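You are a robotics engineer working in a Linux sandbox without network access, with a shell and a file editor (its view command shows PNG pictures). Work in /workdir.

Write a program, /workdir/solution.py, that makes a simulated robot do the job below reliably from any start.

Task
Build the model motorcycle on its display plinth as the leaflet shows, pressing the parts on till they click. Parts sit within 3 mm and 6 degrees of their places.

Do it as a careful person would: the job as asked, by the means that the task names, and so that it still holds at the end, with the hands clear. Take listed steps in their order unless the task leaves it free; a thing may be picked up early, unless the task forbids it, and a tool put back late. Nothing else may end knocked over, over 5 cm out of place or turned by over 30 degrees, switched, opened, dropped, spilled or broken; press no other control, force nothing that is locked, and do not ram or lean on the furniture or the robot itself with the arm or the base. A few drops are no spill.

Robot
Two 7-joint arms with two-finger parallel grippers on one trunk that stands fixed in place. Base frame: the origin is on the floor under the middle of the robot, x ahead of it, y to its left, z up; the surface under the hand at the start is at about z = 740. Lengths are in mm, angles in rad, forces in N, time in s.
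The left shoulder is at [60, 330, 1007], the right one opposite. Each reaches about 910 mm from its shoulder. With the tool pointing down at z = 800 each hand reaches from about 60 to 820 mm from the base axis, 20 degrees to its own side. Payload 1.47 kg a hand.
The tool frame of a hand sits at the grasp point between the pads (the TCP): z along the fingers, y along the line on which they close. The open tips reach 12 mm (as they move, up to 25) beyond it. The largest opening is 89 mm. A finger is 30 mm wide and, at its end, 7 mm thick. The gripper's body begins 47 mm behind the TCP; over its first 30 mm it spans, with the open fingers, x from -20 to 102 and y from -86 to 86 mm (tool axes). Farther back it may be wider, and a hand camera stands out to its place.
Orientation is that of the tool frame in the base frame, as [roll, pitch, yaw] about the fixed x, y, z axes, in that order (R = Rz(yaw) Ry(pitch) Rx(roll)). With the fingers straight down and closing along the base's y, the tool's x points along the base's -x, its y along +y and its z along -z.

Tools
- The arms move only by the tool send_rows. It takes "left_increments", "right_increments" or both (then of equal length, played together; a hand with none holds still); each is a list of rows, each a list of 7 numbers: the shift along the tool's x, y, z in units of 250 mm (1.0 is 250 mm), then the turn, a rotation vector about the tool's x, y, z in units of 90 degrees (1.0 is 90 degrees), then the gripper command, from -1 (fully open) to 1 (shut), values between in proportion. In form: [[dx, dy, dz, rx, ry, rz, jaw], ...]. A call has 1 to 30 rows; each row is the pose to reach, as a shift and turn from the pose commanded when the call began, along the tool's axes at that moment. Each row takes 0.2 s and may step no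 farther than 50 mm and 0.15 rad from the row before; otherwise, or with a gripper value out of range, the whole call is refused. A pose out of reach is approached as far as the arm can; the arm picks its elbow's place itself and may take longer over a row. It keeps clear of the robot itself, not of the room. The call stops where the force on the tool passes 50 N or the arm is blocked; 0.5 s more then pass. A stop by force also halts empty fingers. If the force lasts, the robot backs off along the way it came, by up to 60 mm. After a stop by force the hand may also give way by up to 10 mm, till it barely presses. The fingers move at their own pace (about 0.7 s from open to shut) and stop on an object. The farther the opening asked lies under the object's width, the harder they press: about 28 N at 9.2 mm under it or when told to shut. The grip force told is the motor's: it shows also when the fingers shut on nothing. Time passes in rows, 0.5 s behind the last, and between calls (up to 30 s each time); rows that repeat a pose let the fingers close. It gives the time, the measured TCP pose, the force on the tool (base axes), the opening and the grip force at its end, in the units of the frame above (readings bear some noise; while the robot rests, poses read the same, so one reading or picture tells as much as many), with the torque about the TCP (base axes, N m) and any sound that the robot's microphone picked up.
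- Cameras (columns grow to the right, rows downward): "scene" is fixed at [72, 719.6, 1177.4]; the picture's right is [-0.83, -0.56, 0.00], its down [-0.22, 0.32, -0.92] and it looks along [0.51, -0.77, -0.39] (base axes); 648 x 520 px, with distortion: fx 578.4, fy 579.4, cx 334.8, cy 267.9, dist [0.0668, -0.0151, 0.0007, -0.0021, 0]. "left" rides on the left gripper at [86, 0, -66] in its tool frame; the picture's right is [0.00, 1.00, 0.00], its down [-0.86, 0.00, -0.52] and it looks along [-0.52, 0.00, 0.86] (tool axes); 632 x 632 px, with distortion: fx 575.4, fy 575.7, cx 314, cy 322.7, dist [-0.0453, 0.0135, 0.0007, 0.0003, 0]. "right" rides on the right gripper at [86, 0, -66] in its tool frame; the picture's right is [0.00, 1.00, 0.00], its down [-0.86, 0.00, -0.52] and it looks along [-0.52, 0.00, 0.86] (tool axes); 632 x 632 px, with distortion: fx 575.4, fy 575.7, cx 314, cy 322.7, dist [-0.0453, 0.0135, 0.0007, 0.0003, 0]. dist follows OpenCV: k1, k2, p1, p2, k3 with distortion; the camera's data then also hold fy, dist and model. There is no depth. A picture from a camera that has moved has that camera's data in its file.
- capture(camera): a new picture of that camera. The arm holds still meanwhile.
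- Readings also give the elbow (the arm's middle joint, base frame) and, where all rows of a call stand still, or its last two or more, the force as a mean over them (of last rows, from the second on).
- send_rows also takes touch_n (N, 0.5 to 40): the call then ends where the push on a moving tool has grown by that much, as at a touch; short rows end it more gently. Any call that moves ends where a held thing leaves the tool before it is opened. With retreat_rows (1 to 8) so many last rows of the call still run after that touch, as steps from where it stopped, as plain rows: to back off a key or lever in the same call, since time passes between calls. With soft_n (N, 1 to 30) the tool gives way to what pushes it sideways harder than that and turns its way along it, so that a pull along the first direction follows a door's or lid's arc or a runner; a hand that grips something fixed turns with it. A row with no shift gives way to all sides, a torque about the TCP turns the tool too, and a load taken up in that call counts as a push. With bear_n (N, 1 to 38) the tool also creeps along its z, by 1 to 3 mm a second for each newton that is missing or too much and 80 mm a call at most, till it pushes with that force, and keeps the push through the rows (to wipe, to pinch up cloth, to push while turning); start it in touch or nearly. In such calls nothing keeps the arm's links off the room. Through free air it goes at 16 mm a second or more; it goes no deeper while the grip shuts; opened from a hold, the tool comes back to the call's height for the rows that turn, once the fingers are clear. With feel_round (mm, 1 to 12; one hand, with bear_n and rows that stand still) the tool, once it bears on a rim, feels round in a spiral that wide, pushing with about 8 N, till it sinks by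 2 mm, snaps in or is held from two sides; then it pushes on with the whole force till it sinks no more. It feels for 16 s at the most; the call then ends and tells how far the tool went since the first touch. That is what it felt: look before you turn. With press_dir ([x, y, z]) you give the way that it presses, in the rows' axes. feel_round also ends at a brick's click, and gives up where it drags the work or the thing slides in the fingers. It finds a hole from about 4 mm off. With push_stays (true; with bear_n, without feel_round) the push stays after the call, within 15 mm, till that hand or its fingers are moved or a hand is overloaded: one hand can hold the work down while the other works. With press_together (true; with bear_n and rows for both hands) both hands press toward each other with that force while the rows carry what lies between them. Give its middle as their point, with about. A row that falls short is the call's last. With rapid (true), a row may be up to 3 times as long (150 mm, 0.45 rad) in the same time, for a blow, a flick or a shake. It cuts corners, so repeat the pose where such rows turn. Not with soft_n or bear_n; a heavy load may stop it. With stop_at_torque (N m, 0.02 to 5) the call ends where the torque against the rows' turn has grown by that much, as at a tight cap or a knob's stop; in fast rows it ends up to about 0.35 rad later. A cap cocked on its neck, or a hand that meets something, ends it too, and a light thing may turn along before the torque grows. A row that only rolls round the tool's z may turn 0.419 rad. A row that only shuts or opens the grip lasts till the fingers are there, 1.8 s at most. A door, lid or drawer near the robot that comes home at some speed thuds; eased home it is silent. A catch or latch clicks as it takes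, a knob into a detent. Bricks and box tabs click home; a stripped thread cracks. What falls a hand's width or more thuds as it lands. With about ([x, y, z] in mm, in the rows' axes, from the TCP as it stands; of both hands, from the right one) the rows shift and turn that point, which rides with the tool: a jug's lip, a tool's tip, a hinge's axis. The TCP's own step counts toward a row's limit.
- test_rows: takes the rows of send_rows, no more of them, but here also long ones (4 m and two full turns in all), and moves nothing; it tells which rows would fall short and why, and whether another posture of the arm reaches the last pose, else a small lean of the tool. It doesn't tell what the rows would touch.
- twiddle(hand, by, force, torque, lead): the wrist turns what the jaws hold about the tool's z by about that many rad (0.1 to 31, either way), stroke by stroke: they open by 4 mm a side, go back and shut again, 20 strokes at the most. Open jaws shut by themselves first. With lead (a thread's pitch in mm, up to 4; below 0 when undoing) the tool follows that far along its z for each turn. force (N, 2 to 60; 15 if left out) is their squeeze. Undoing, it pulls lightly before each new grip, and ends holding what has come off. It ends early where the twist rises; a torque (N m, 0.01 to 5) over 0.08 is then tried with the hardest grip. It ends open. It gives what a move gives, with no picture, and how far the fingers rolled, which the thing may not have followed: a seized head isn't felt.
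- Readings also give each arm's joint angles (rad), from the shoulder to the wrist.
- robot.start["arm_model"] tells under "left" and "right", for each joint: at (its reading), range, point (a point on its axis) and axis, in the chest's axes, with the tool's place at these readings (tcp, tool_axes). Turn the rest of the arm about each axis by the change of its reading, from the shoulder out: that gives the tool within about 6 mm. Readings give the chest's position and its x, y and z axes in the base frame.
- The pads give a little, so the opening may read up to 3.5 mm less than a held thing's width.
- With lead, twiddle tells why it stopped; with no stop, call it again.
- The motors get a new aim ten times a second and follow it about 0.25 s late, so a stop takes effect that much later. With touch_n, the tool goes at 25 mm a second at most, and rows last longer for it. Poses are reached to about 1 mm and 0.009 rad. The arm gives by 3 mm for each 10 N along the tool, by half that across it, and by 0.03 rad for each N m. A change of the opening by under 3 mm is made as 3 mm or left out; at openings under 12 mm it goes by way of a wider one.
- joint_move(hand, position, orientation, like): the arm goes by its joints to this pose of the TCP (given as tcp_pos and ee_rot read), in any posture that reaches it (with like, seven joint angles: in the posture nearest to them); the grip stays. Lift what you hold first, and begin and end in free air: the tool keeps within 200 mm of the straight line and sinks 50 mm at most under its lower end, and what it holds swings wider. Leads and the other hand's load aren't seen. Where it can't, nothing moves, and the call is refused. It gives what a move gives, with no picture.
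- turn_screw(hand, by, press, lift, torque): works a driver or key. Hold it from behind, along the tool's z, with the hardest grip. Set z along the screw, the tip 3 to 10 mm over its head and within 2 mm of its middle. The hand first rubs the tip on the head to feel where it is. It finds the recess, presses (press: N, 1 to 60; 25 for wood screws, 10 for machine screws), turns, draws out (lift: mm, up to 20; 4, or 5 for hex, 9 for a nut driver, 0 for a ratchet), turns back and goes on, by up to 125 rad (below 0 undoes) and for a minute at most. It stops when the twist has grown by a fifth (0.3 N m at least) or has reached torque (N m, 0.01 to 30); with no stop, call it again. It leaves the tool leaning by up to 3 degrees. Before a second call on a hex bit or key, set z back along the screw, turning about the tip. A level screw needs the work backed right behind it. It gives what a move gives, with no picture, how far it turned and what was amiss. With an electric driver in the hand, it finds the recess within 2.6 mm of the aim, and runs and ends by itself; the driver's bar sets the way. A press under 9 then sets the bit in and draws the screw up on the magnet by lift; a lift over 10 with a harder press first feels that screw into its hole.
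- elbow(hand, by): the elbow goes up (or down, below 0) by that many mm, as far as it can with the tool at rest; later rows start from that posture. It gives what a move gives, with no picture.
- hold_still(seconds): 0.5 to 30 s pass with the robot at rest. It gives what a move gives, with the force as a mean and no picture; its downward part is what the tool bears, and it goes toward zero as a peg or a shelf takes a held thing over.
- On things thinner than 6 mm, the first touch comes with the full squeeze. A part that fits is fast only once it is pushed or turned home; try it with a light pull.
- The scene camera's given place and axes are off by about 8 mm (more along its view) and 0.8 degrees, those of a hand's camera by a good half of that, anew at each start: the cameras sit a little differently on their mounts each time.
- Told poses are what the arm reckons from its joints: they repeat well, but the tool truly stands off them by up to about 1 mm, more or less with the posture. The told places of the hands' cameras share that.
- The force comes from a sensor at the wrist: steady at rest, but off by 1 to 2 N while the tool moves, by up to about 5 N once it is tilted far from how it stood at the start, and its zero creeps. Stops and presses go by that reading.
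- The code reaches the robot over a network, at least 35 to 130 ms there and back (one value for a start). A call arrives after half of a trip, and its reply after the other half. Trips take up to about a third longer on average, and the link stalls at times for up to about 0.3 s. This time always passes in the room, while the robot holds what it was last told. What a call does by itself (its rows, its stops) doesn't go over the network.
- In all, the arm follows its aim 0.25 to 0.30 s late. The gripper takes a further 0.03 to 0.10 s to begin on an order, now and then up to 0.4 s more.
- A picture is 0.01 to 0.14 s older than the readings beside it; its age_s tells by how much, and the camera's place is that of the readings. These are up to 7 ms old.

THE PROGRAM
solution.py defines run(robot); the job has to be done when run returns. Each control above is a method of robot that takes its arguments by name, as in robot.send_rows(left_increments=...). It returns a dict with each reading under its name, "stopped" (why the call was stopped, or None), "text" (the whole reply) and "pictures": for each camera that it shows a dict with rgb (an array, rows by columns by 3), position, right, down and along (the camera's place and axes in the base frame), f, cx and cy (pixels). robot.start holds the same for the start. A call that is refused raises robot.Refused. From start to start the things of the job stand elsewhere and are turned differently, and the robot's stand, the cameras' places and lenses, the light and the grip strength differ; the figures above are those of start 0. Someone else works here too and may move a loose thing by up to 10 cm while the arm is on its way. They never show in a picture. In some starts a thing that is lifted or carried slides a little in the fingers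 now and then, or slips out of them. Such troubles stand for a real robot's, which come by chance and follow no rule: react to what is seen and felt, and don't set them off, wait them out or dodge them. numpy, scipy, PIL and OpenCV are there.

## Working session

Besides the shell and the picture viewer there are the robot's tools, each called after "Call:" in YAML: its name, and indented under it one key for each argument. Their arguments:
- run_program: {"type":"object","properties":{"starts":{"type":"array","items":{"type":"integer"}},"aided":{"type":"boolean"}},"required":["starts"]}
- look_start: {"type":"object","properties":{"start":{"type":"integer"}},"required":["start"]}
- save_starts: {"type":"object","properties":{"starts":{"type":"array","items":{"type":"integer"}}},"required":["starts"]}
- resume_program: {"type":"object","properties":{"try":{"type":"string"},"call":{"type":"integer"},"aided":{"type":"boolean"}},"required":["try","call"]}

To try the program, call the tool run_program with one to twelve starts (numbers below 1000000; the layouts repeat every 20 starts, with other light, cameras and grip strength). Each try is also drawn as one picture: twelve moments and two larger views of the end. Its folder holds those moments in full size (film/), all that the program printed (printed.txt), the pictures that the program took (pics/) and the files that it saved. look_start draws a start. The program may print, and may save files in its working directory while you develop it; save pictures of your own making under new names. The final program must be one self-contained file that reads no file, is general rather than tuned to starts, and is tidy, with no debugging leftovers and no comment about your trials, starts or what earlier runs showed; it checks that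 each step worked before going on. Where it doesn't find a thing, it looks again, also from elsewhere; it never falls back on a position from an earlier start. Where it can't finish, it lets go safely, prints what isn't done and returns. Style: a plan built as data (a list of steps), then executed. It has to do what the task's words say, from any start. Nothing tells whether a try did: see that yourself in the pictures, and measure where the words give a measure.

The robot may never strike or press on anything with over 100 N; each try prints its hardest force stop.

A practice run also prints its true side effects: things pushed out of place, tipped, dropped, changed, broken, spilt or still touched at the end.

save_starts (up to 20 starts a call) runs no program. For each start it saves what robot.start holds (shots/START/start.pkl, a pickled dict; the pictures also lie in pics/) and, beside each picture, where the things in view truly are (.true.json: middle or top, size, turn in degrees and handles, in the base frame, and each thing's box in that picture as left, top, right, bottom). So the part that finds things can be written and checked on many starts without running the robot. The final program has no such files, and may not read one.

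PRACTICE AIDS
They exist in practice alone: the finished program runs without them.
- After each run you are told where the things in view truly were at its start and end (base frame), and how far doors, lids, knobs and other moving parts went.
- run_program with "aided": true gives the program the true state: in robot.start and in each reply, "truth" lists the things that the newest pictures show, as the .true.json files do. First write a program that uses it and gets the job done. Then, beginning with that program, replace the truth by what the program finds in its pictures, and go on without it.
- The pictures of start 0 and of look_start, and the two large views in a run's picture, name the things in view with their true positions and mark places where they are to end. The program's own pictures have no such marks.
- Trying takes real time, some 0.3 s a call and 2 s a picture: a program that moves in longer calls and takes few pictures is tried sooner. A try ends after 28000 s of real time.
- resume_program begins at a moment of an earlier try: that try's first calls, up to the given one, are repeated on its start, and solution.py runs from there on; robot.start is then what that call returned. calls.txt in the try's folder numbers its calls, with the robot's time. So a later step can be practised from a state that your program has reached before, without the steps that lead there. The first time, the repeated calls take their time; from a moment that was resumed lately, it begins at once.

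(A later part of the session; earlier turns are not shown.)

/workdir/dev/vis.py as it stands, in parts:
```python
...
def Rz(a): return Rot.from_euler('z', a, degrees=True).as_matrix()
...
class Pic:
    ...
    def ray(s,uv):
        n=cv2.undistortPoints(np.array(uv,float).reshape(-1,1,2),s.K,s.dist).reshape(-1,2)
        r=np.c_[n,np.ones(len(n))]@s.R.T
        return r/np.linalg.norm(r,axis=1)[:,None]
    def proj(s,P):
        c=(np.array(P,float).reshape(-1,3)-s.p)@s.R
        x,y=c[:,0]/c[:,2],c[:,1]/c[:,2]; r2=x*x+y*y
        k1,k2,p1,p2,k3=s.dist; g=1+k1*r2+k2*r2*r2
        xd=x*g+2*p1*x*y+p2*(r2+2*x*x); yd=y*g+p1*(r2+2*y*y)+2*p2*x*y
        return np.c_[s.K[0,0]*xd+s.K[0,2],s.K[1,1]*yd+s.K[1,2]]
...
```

Call:
run_program:
  starts: [1]

```text
start 1: the program ran to its end; ended at 311 s after 331 calls; force stops 0; side effects: none; picture: runs/006_start1/film.png
truly, at the start (base frame, mm): wide wheel middle [598.0, 208.0, 799.0], turned -86.0 degrees; narrow wheel middle [643.0, -430.0, 799.0], turned -86.0 degrees; finned cylinder middle [464.0, -307.0, 765.0], turned -86.0 degrees; finned cylinder middle [402.0, -311.0, 765.0], turned -86.0 degrees; pillion pad middle [392.0, 154.0, 752.0], turned -86.0 degrees; leather pannier middle [322.0, 244.0, 764.0], turned -86.0 degrees; leather pannier middle [329.0, 150.0, 764.0], turned -86.0 degrees; main frame middle [430.0, -12.0, 796.0], turned -86.0 degrees; engine block middle [449.0, -218.0, 771.0], turned -86.0 degrees; twin exhaust middle [348.0, -38.0, 778.0], turned -86.0 degrees; frame backbone middle [499.0, -458.0, 785.0], turned -86.0 degrees; rear fender middle [483.0, 205.0, 776.0], turned -86.0 degrees; painted tank middle [362.0, -213.0, 760.0], turned -86.0 degrees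; rider saddle middle [385.0, 253.0, 752.0], turned -86.0 degrees; front fork middle [572.0, -465.0, 807.0], turned -86.0 degrees; round headlamp middle [395.0, -397.0, 771.0], turned -86.0 degrees
truly, at the end (base frame, mm): wide wheel middle [598.0, 208.0, 799.0], turned -86.0 degrees; narrow wheel middle [643.0, -430.0, 799.0], turned -86.0 degrees; finned cylinder middle [464.0, -307.0, 765.0], turned -86.0 degrees; finned cylinder middle [402.0, -311.0, 765.0], turned -86.0 degrees; pillion pad middle [392.0, 154.0, 752.0], turned -86.0 degrees; leather pannier middle [322.0, 244.0, 764.0], turned -86.0 degrees; leather pannier middle [329.0, 150.0, 764.0], turned -86.0 degrees; main frame middle [430.0, -12.0, 796.0], turned -86.0 degrees; engine block middle [449.0, -218.0, 771.0], turned -86.0 degrees; twin exhaust middle [348.0, -38.0, 778.0], turned -86.0 degrees; frame backbone middle [499.0, -458.0, 785.0], turned -86.0 degrees; rear fender middle [483.0, 205.0, 776.0], turned -86.0 degrees; painted tank middle [362.0, -213.0, 760.0], turned -86.0 degrees; rider saddle middle [385.0, 253.0, 752.0], turned -86.0 degrees; front fork middle [572.0, -465.0, 807.0], turned -86.0 degrees; round headlamp middle [395.0, -397.0, 771.0], turned -86.0 degrees
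18] None [0.4, -0.2, 0.1] 88.9 0.1
left to [655. 217. 883.] err [-55.   -1.9   0.8] [ 0.0017 -0.0072  0.0001] None [0.1, -0.2, 0.4] 88.9 0.1
left to [582. -61. 885.] err [ 14.5 256.9  -1.2] [ 0.0029 -0.0072  0.0017] None [-0.3, -0.1, 0.4] 88.9 0.1
left to [547.  46. 884.] err [13.1 43.7 -0.4] [ 0.0017 -0.0052  0.0001] None [0.0, -0.1, 0.4] 88.9 0.0
left to [533. -25. 884.] err [ 25.2 107.8  -0.7] [ 0.006  -0.0072  0.0057] None [0.2, 0.0, 0.7] 88.9 0.0
left to [558.  83. 943.] err [ -1.4   1.5 -48.4] [ 0.002 -0.003 -0.   ] None [0.4, 0.2, 0.5] 88.9 0.0
left to [551. -94. 885.] err [-2.5 21.5  0.7] [ 0.0006  0.005  -0.0056] None [0.7, 0.1, 0.3] 88.9 0.1
right to [ 249. -232.  884.] err [103.2 -19.9  -0.4] [0.0005 0.0018 0.0014] None [0.2, 0.3, 0.0] 88.9 0.1
right to [ 148. -228.  884.] err [204.9 -24.   -0.9] [ 0.0015  0.0018 -0.0002] None [0.6, 0.1, 0.2] 88.9 0.0
right to [ 176. -351.  902.] err [176.9  98.3 -18.3] [ 0.0015  0.0018 -0.0002] None [0.6, 0.2, 0.2] 88.9 0.1
right to [ 163. -414.  901.] err [190.6 161.4 -18. ] [ 0.0015  0.0018 -0.0002] None [0.7, 0.2, 0.2] 88.9 0.0
right to [ 202. -549.  901.] err [151.  297.  -17.3] [ 0.0015  0.0018 -0.0002] None [0.6, 0.2, 0.2] 88.9 0.0
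right to [ 309. -472.  900.] err [ 43.7 217.8 -16.8] [ 0.0015  0.0018 -0.0002] None [0.3, 0.1, 0.2] 88.9 0.0
right to [548. -58. 884.] err [  5.5 -23.8   4.4] [-0.0028 -0.0412  0.0012] None [0.4, 0.2, 0.1] 88.9 0.0
right to [421. -34. 884.] err [ 55.3 -22.    2.9] [ 0.0046 -0.0212 -0.0013] None [0.3, 0.4, 0.0] 88.9 0.2
right to [347.   0. 884.] err [123.5 -53.6   2.1] [ 0.0026 -0.0212 -0.0013] None [0.4, 0.2, 0.0] 88.9 0.0
right to [ 620. -206.  884.] err [  6.  -41.3  15.6] [-0.0034 -0.1362  0.0021] None [0.6, 1.2, -0.2] 88.9 0.1
right to [ 669. -316.  902.] err [-75.2  92.1 -14.4] [0.0007 0.0018 0.0001] None [0.0, 0.3, 0.1] 88.9 0.1
right to [ 627. -381.  901.] err [-26.4 115.1 -10.9] [-0.0017 -0.0052 -0.0014] None [0.1, 0.2, 0.1] 88.9 0.1
right to [ 611. -521.  901.] err [ -7.7 133.6  -5.6] [ 0.0037 -0.0052  0.0001] None [0.1, -0.1, 0.1] 88.9 0.1
right to [ 689. -445.  900.] err [-86.3  57.   -5.3] [ 0.0045 -0.0072 -0.0015] None [0.2, 0.2, 0.1] 88.9 0.2
right to [ 603. -388.  955.] err [ -1.5   1.3 -49.5] [ 0.0042 -0.001   0.0016] None [0.2, 0.4, -0.2] 88.9 0.0
right to [ 654. -597.  902.] err [-35.3  -2.4  -1.1] [-0.0004 -0.0002  0.0016] None [0.5, 0.5, -0.2] 88.9 0.0
right to [ 619. -600.  960.] err [ -1.4   0.3 -48.2] [-0.004 -0.003  0.   ] None [0.2, 0.6, -0.3] 88.9 0.0
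```

```bash
cd /workdir; cat runs/006_start1/printed.txt | head -14 | cut -c1-120; cat >> dev/vis.py <<'E'
def survey(run):
    log=json.load(open(run+'/log.json')); fs=sorted(glob.glob(run+'/pics/*.png'))[3:]
    assert len(log)==len(fs),(len(log),len(fs))
    out={}
    for (tag,h,p,e,q),f in zip(log,fs):
        pic=Pic(f); pic.hand=h; pic.tcp=np.array(p); pic.eul=e; pic.q=q; pic.tag=tag; out[tag]=pic
    return out
def mosaic(ims,cols,path='/tmp/a.png'):
    h=max(i.shape[0] for i in ims); w=max(i.shape[1] for i in ims)
    M=np.zeros((h*((len(ims)+cols-1)//cols),w*cols,3),np.uint8)
    for k,i in enumerate(ims): M[k//cols*h:k//cols*h+i.shape[0],k%cols*w:k%cols*w+i.shape[1]]=i
    cv2.imwrite(path,M)
E
python3 -c "
import sys;sys.path.insert(0,'dev')
from vis import *
S=survey('runs/006_start1')
mosaic([S[t].img[::-1,::-1] for t in ['plM_0_0','frameR_90_-38','fender_180_0','fork_-90_-38','back_-180_-38','bar_-270_0']],3)"
```

```text
left to [ 554. -134.  885.] err [-3.5 62.7  0.1] [-0.0026 -0.008   0.007 ] None [0.2, -0.1, 0.0] 88.9 0.1
left to [360. -16. 884.] err [ -4.6 -19.9  27.8] [ 0.0016 -0.3122  0.0016] None [0.3, -0.3, -0.1] 88.9 0.0
left to [495.  34. 883.] err [-128.9  -64.7   27.9] [ 0.0043 -0.3012  0.0107] None [0.2, 0.1, -0.3] 88.9 0.0
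left to [606.  88. 884.] err [-170.8  -83.2   21.4] [ 0.0045 -0.2162  0.0186] None [0.4, -0.3, 0.1] 88.9 0.0
left to [ 556. -170.  884.] err [-120.6  174.4   21.5] [ 0.0065 -0.2172  0.0184] None [0.4, -0.2, 0.1] 88.9 0.2
left to [ 564. -285.  883.] err [-128.7  290.1   21.8] [ 0.0065 -0.2172  0.0184] None [0.5, -0.4, 0.2] 88.9 0.1
left to [ 445. -220.  885.] err [ -8.9 224.9  20.7] [ 0.0065 -0.2172  0.0184] None [0.5, -0.3, 0.1] 88.9 0.1
left to [435. -82. 884.] err [ 0.8 87.2 21.3] [ 0.0065 -0.2172  0.0184] None [0.4, -0.2, 0.2] 88.9 0.1
left to [ 361. -223.  884.] err [ 75.1 228.1  21.5] [ 0.0065 -0.2172  0.0184] None [0.3, -0.4, 0.1] 88.9 0.1
left to [436.   5. 965.] err [  0.7   0.5 -48. ] [0. 0. 0.] None [0.1, -0.2, -0.1] 88.9 0.0
left to [ 573. -112.  885.] err [-3.1 53.   0.7] [ 0.0046  0.003  -0.0018] None [0.4, -0.2, 0.1] 88.9 0.1
left to [655. 217. 883.] err [-55.   -1.9   0.8] [ 0.0017 -0.0072  0.0001] None [0.1, -0.2, 0.4] 88.9 0.1
left to [582. -61. 885.] err [ 14.5 256.9  -1.2] [ 0.0029 -0.0072  0.0017] None [-0.3, -0.1, 0.4] 88.9 0.1
left to [547.  46. 884.] err [13.1 43.7 -0.4] [ 0.0017 -0.0052  0.0001] None [0.0, -0.1, 0.4] 88.9 0.0
```

View /tmp/a.png

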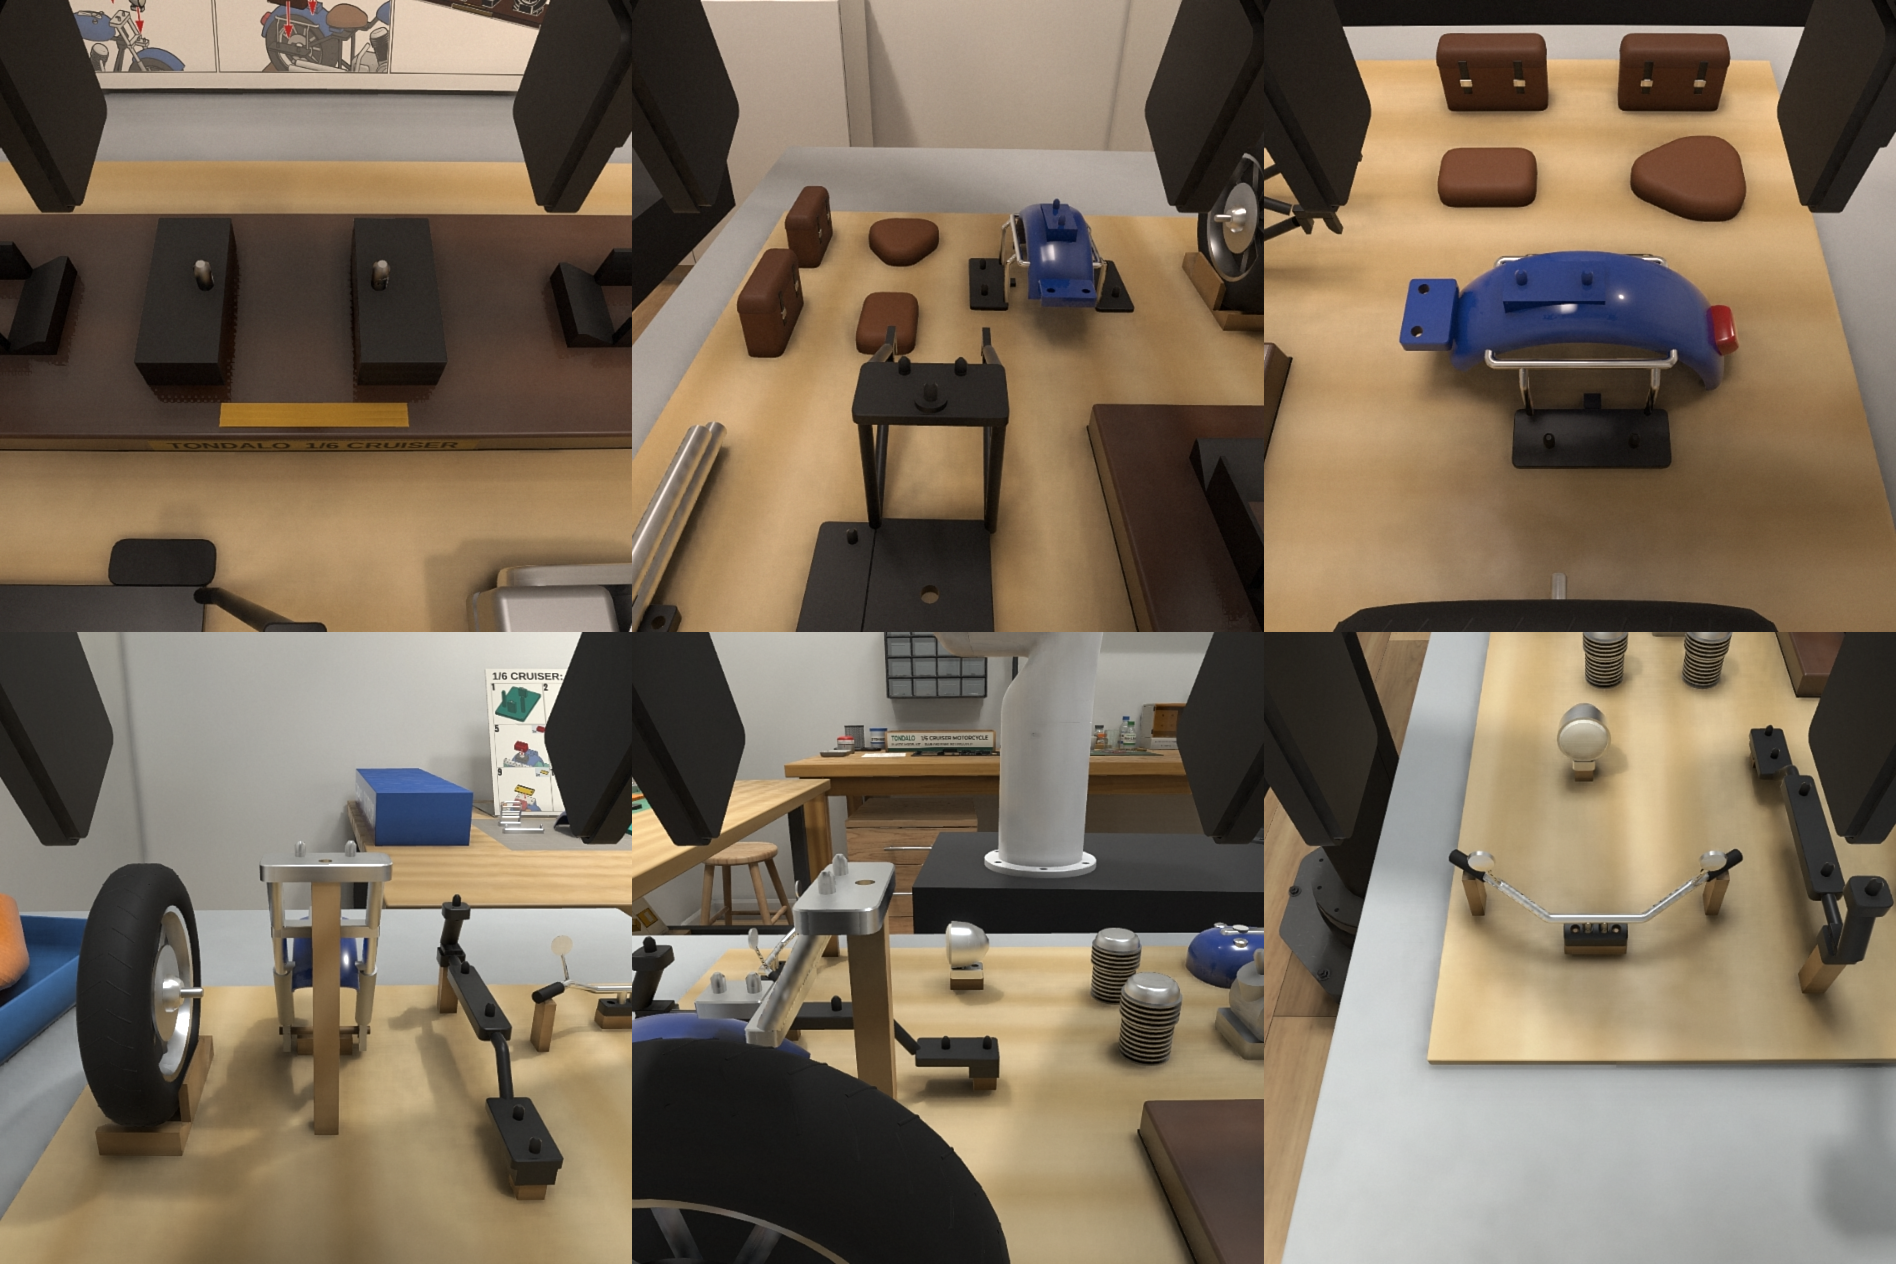

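```bash
cd /workdir; cat > dev/ba0.py <<'E'
import sys;sys.path.insert(0,'/workdir/dev')
from vis import *
from scipy.optimize import least_squares
S=survey('runs/006_start1'); pics=list(S.values())
sift=cv2.SIFT_create(3000,contrastThreshold=0.015)
for p in pics:
    m=np.full((632,632),255,np.uint8); m[410:,:135]=0; m[410:,505:]=0
    k,d=sift.detectAndCompute(cv2.cvtColor(p.img,cv2.COLOR_BGR2GRAY),m); p.kp=np.array([a.pt for a in k])-0.25; p.des=d
    p.n=cv2.undistortPoints(p.kp.reshape(-1,1,2),p.K,p.dist).reshape(-1,2)
bf=cv2.BFMatcher(); M=[]
for i,a in enumerate(pics):
    for j,b in enumerate(pics[:i]):
        if a.R[:,2]@b.R[:,2]<0.7 or np.linalg.norm(a.p-b.p)>330 or np.linalg.norm(a.p-b.p)<20: continue
        ms=[m for m,n in bf.knnMatch(a.des,b.des,k=2) if m.distance<0.65*n.distance]
        if len(ms)<8: continue
        ia=[m.queryIdx for m in ms]; ib=[m.trainIdx for m in ms]
        ra=a.ray(a.kp[ia]); rb=b.ray(b.kp[ib]); t=(b.p-a.p)/np.linalg.norm(b.p-a.p)
        n=np.cross(t,ra); n/=np.linalg.norm(n,axis=1)[:,None]; e=(n*rb).sum(1)*575
        ok=np.nonzero(np.abs(e)<20)[0][:60]
        for k in ok: M.append((i,j,*a.n[ia[k]],*b.n[ib[k]]))
M=np.array(M); print(len(M)); np.save('/tmp/M.npy',M)
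I=M[:,0].astype(int);J=M[:,1].astype(int)
H=np.array([p.hand=='right' for p in pics]).astype(int); P=np.array([p.p for p in pics]); R=np.array([p.R for p in pics])
def res(x,full=False):
    c=x[:12].reshape(2,6); dR=Rot.from_rotvec(c[:,3:]/575).as_matrix()
    Pn=P+np.einsum('nij,nj->ni',R,c[H,:3]); Rn=R@dR[H]
    f=1+x[12:14]/575
    ra=np.einsum('nij,nj->ni',Rn[I],np.c_[M[:,2:4]/f[H[I],None],np.ones(len(M))]); rb=np.einsum('nij,nj->ni',Rn[J],np.c_[M[:,4:6]/f[H[J],None],np.ones(len(M))])
    ra/=np.linalg.norm(ra,axis=1)[:,None];rb/=np.linalg.norm(rb,axis=1)[:,None]
    t=Pn[J]-Pn[I]; na=np.cross(t,ra); nb=np.cross(t,rb)
    return (na*rb).sum(1)/np.sqrt((na**2).sum(1)+(nb**2).sum(1))*575
r=least_squares(res,np.zeros(14),loss='soft_l1',f_scale=1); r=least_squares(res,r.x,loss='cauchy',f_scale=0.7)
print(np.round(r.x,2),np.median(np.abs(res(r.x*0))),np.median(np.abs(res(r.x))))
np.save('dev/he0.npy',r.x)
E
time python3 dev/ba0.py
```

```text
16139
[ 0.02  4.21 -8.93  1.94 -3.09 -0.31  0.49  3.55 -0.72 -0.13  3.9   0.99
  0.56  0.1 ] 0.6841527645893929 0.28809058907803387
real	0m30.706s
user	0m45.647s
sys	0m2.540s
```

```bash
cd /workdir; cat > dev/meas.py <<'E'
import sys;sys.path.insert(0,'/workdir/dev')
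from vis import *
import os
def load():
    S=survey('/workdir/runs/006_start1'); x=np.load('/workdir/dev/he0.npy')[:12].reshape(2,6)
    for p in S.values():
        c=x[int(p.hand=='right')]; p.p0,p.R0=p.p.copy(),p.R.copy()
        p.p=p.p+p.R@c[:3]; p.R=p.R@Rot.from_rotvec(c[3:]/575).as_matrix()
    return S
O=np.array([430,-12,746.]); K=Rz(-86)
def bright(im,g=0.55): return ((im/255.)**g*255).astype(np.uint8)
def rect(pic,org,plane,c,ur,vr,s=5,g=0.55):
    """plane 'z': u=x,v=y ; 'y': u=x,v=z ; 'x': u=y,v=z"""
    u=np.arange(ur[0],ur[1],1/s); v=np.arange(vr[1],vr[0],-1/s); U,V=np.meshgrid(u,v); C=np.full_like(U,c)
    P={'z':(U,V,C),'y':(U,C,V),'x':(C,U,V)}[plane]
    P=O+(np.stack(P,-1).reshape(-1,3)+org)@K.T
    uv=pic.proj(P).reshape(*U.shape,2).astype(np.float32)
    im=bright(cv2.remap(pic.img,uv[...,0],uv[...,1],cv2.INTER_CUBIC),g); ov=im.copy()
    for a in range(int(np.ceil(ur[0]/10))*10,ur[1],10):
        x=int(round((a-ur[0])*s)); cv2.line(ov,(x,0),(x,im.shape[0]),(0,255,0) if a%50 else (0,0,255),1)
    for a in range(int(np.ceil(vr[0]/10))*10,vr[1],10):
        y=int(round((vr[1]-a)*s)); cv2.line(ov,(0,y),(im.shape[1],y),(0,255,0) if a%50 else (0,0,255),1)
    im=cv2.addWeighted(im,0.72,ov,0.28,0)
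    for a in range(int(np.ceil(ur[0]/20))*20,ur[1],20): cv2.putText(im,str(a),(int((a-ur[0])*s)-8,im.shape[0]-4),0,0.4,(0,0,160),1,cv2.LINE_AA)
    for a in range(int(np.ceil(vr[0]/20))*20,vr[1],20): cv2.putText(im,str(a),(1,int((vr[1]-a)*s)+4),0,0.4,(0,0,160),1,cv2.LINE_AA)
    cv2.putText(im,'%s %s=%g'%(pic.tag,plane,c),(30,14),0,0.45,(160,0,0),1,cv2.LINE_AA)
    return im
def views(S,pt):
    P=O+K@np.array(pt,float); out=[]
    for t,p in S.items():
        uv=p.proj(P)[0]; d=K.T@(p.p-P); n=np.linalg.norm(d)
        if (P-p.p)@p.R[:,2]>0 and 90<uv[0]<540 and 60<uv[1]<560 and n<330: out.append('%s(az%.0f el%.0f d%.0f)'%(t,np.degrees(np.arctan2(d[1],d[0])),np.degrees(np.arcsin(d[2]/n)),n))
    return ' '.join(out)
E
python3 -c "
import sys;sys.path.insert(0,'dev')
from meas import *
S=load()
for n,p in [('plR',(-20,115,25)),('plM',(110,115,30)),('plF',(240,115,25)),('frame',(0,0,40))]: print(n,views(S,p))
o=np.array([110,115,0])
mosaic([rect(S['plR_90_31'],o,'z',14,(-220,-40),(-70,70),4),rect(S['plF_-90_31'],o,'z',14,(40,220),(-70,70),4),rect(S['plM_90_31'],o,'z',34,(-90,90),(-70,70),4),rect(S['plM_0_0'],o,'y',0,(-90,90),(-50,90),4)],2)"
```

```text
plR plR_0_0(az-89 el59 d218) frameF_0_0(az-70 el39 d300) frameR_0_0(az-98 el42 d283) plR_0_-38(az-90 el21 d324) plR_90_0(az1 el59 d219) plM_90_0(az1 el47 d258) plR_90_31(az126 el90 d219) plR_180_0(az91 el60 d219) plM_180_0(az56 el55 d231) plR_270_0(az-179 el60 d219) plR_270_-38(az-180 el21 d323) plM_270_-38(az-179 el37 d196)
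plM plM_0_0(az-90 el59 d214) frameF_0_0(az-103 el39 d291) plM_0_-38(az-90 el21 d309) plM_90_0(az3 el76 d190) plM_90_31(az174 el89 d213) plM_180_0(az117 el56 d221) plR_270_0(az-180 el38 d302) plM_270_0(az-179 el55 d226) plM_270_-38(az-180 el21 d308) engine_0_0(az-68 el35 d307) plF_-90_-38(az178 el41 d184) engine_-90_-38(az-158 el32 d218) tank_-90_-38(az-156 el31 d222) plF_-270_0(az-0 el37 d294)
plF plF_0_0(az-90 el60 d211) engine_0_0(az-99 el38 d297) plF_0_-38(az-90 el22 d315) plF_-90_0(az179 el60 d211) plF_-90_-38(az179 el25 d297) plF_-90_31(az35 el89 d211) plF_-180_0(az90 el60 d213) engine_-180_-38(az87 el41 d224) tank_-180_-38(az108 el42 d176) cyl_-180_-38(az96 el40 d186) lamp_-180_-38(az79 el40 d193) plF_-270_0(az-1 el60 d211) plF_-270_-38(az-0 el22 d316)
frame frameF_0_0(az-60 el55 d212) frameR_0_0(az-117 el58 d204) exh_0_0(az-84 el42 d262) plR_0_-38(az-96 el29 d214) frameF_0_-38(az-77 el21 d292) frameR_0_-38(az-102 el23 d262) frameF_90_0(az-0 el47 d240) frameR_90_0(az3 el75 d179) exh_90_0(az-32 el48 d232) pann_90_-38(az-30 el48 d222) fender_90_-38(az-27 el50 d214) wide_90_-38(az6 el57 d177) plR_90_-38(az6 el57 d177) plM_90_-38(az6 el57 d177) frameF_90_-38(az6 el57 d177) frameR_90_-38(az6 el57 d177) exh_90_-38(az6 el57 d177) frameF_90_31(az-0 el74 d212) frameR_90_31(az177 el75 d210) plR_180_0(az95 el37 d285) plM_180_0(az76 el37 d290) frameF_180_0(az60 el56 d211) frameR_180_0(az118 el58 d203) exh_180_0(az55 el79 d176) frameR_180_-38(az110 el21 d288) exh_180_-38(az109 el21 d284) frameF_270_0(az-177 el76 d181) frameR_270_0(az-180 el50 d226) frameF_270_-38(az-180 el27 d230) frameR_270_-38(az-180 el20 d304) exh_270_-38(az-163 el19 d311)
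```

View /tmp/a.png

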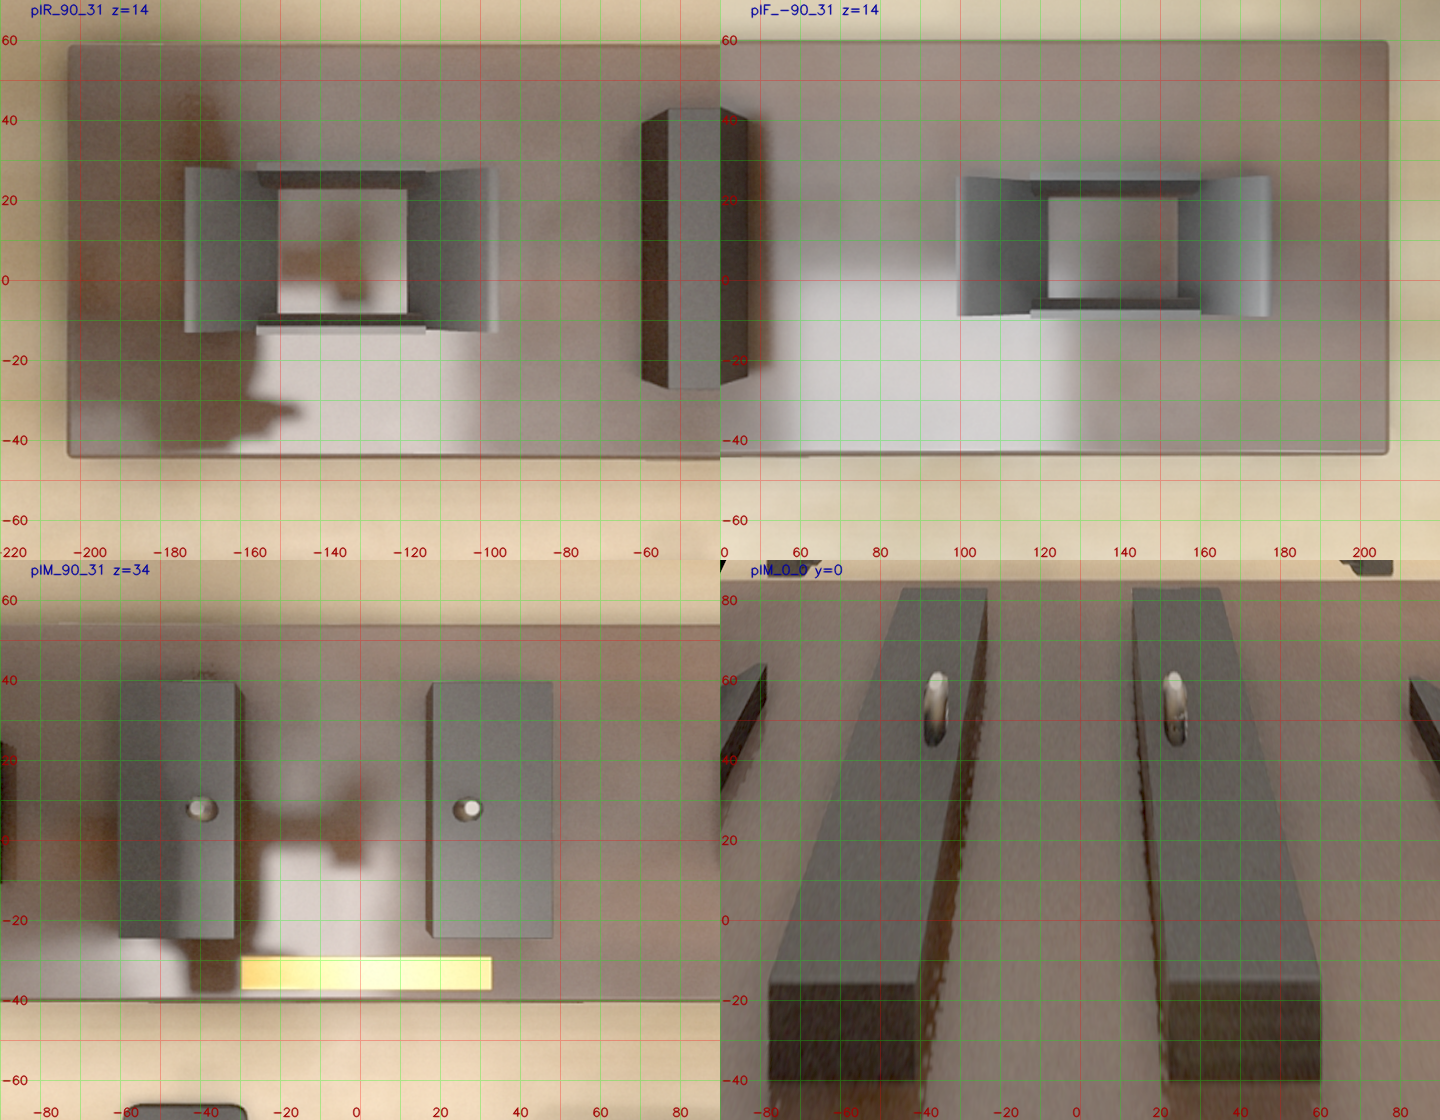

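```bash
cd /workdir; python3 -c "
import sys;sys.path.insert(0,'dev')
from meas import *
S=load()
o=np.array([0,0,0])
mosaic([rect(S['frameR_90_31'],o,'z',3,(-130,60),(-55,55),4),rect(S['frameF_90_31'],o,'z',3,(-60,130),(-55,55),4),rect(S['frameR_0_-38'],o,'y',-15,(-130,60),(-20,110),4),rect(S['frameF_0_-38'],o,'y',4,(-60,130),(-20,110),4)],2)
mosaic([rect(S['frameR_270_-38'],o,'x',-30,(-60,60),(-30,110),4),rect(S['frameR_90_-38'],o,'z',72,(-80,40),(-60,60),4),rect(S['frameF_90_31'],o,'z',90,(50,170),(-60,60),4)],3,'/tmp/b.png')"
```

```text
(no output)
```

View /tmp/a.png

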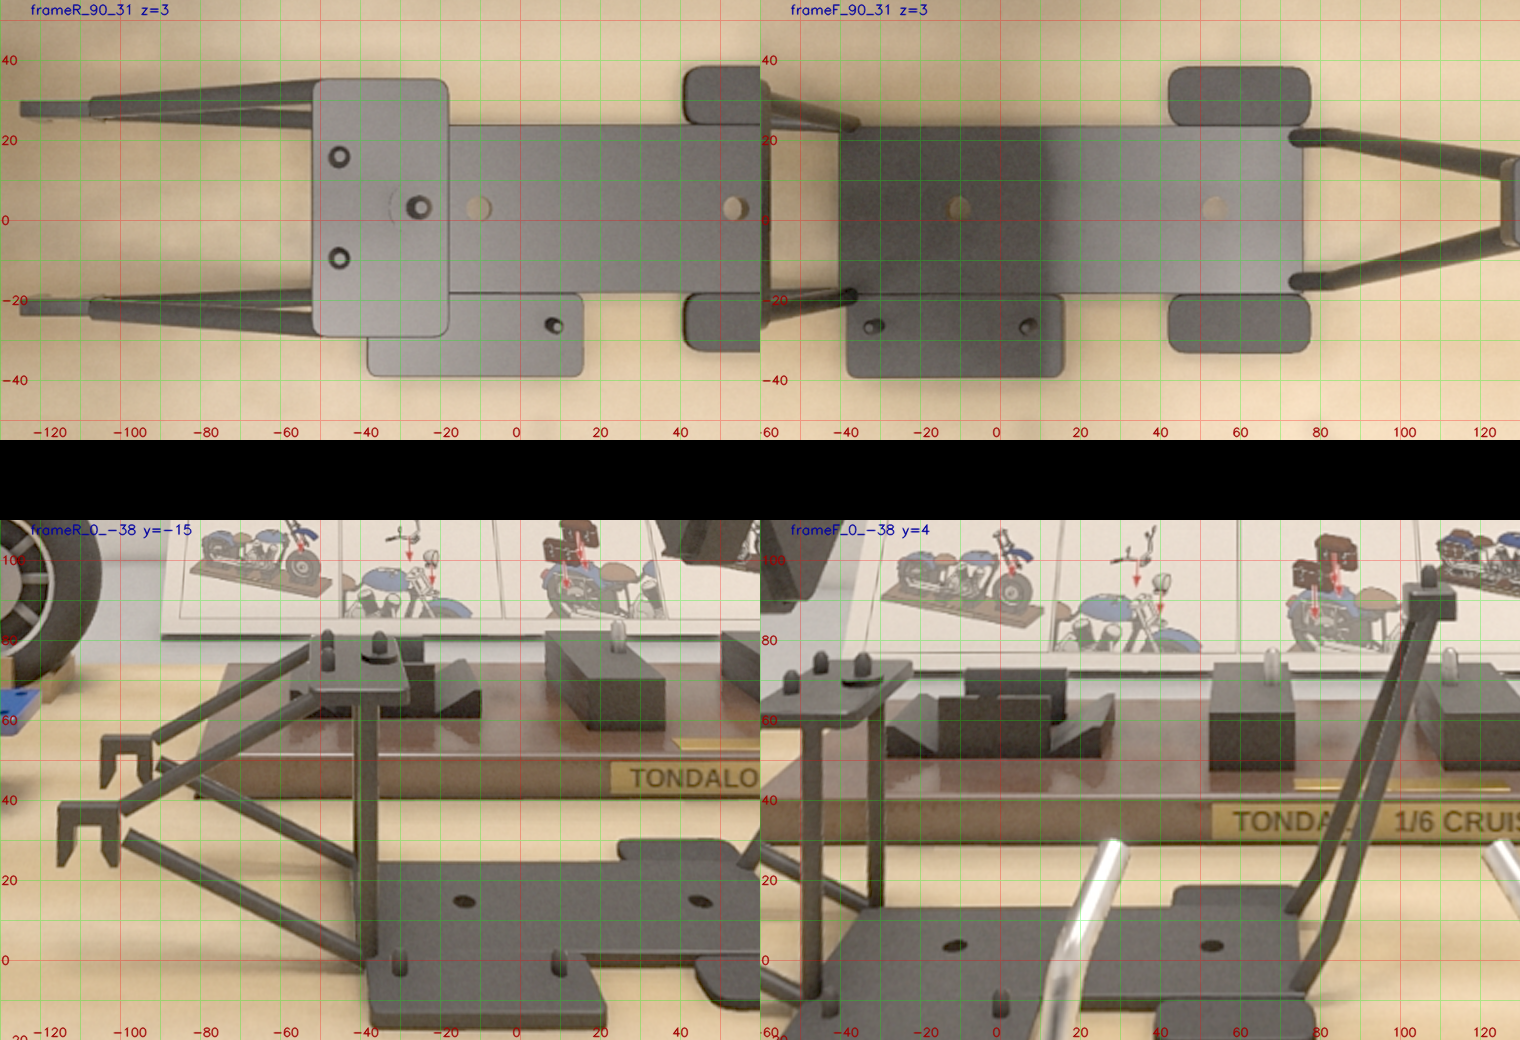

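View /tmp/b.png

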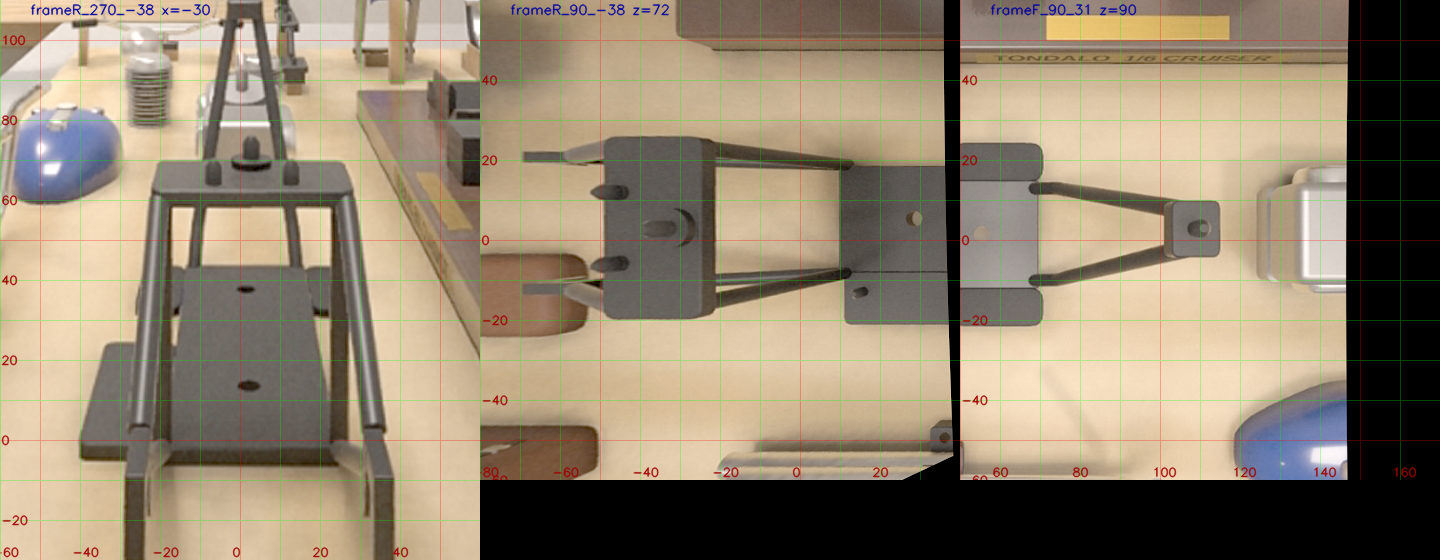

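```bash
cd /workdir; ls dev; python3 -c "
import sys;sys.path.insert(0,'dev')
from meas import *
S=load()
for n,p in [('fender',(-213,68,30)),('wide',(-208,183,50)),('exh',(20,-84,25)),('pann',(-215,-70,15))]: print(n,views(S,p))
"
```

```text
__pycache__
ba0.py
he0.npy
meas.py
rb.py
vis.py
fender fender_0_0(az-90 el60 d213) fender_0_-38(az-90 el21 d309) wide_0_-38(az-87 el43 d165) fender_90_0(az-0 el59 d214) fender_90_31(az135 el89 d213) fender_180_0(az91 el60 d215) wide_180_0(az89 el41 d278) pann_180_-38(az91 el31 d223) fender_180_-38(az91 el26 d258) frameF_180_-38(az86 el26 d255) fender_270_0(az180 el59 d213) fender_270_-38(az-180 el21 d308)
wide wide_0_0(az-89 el60 d189) wide_0_-38(az-90 el22 d253) wide_90_0(az0 el60 d189) wide_90_31(az153 el90 d194) wide_180_0(az90 el60 d189) fender_180_-38(az94 el39 d150) frameF_180_-38(az84 el39 d147) wide_270_0(az-180 el60 d188) fender_270_-38(az-158 el16 d328) wide_270_-38(az-180 el22 d253)
exh exh_0_0(az-89 el60 d219) frameF_0_-38(az-77 el33 d221) frameR_0_-38(az-115 el35 d205) exh_0_-38(az-90 el21 d322) frameF_90_0(az30 el49 d253) exh_90_0(az0 el60 d218) pann_90_-38(az5 el59 d211) fender_90_-38(az12 el59 d208) frameF_90_31(az65 el67 d237) exh_90_31(az169 el90 d219) frameF_180_0(az78 el45 d269) frameR_180_0(az112 el44 d269) exh_180_0(az90 el59 d219) frameR_270_0(az153 el45 d264) exh_270_0(az-179 el60 d218) frameF_270_-38(az160 el26 d268) exh_270_-38(az-180 el21 d324)
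pann pann_0_0(az-89 el60 d228) fender_0_-38(az-89 el41 d197) pann_90_0(az1 el60 d229) pann_90_31(az166 el89 d229) pann_180_0(az90 el60 d229) fender_180_0(az90 el39 d318) pann_270_0(az-179 el60 d227)
```

```bash
cd /workdir; python3 -c "
import sys;sys.path.insert(0,'dev')
from meas import *
S=load()
o=np.array([-213,71,0])
mosaic([rect(S['fender_90_31'],o,'z',3,(-80,80),(-55,55),4.5),rect(S['fender_90_31'],o,'z',52,(-80,80),(-55,55),4.5),rect(S['fender_0_-38'],o,'y',-17,(-80,80),(-30,80),4.5),rect(S['fender_270_-38'],o,'x',0,(-80,80),(-30,80),4.5)],2)
o=np.array([-208,186,0])
a=[rect(S['wide_0_-38'],o,'y',-10,(-60,60),(-15,115),3.6),rect(S['wide_270_-38'],o,'x',0,(-60,60),(-15,115),3.6),rect(S['wide_90_31'],o,'z',53,(-65,65),(-60,60),3.6)]
o=np.array([20,-81,0])
mosaic(a,3,'/tmp/b.png')
mosaic([rect(S['exh_90_31'],o,'z',10,(-110,110),(-25,35),6),rect(S['exh_0_-38'],o,'y',-8,(-110,110),(-10,80),6)],1,'/tmp/c.png')"
```

```text
(no output)
```

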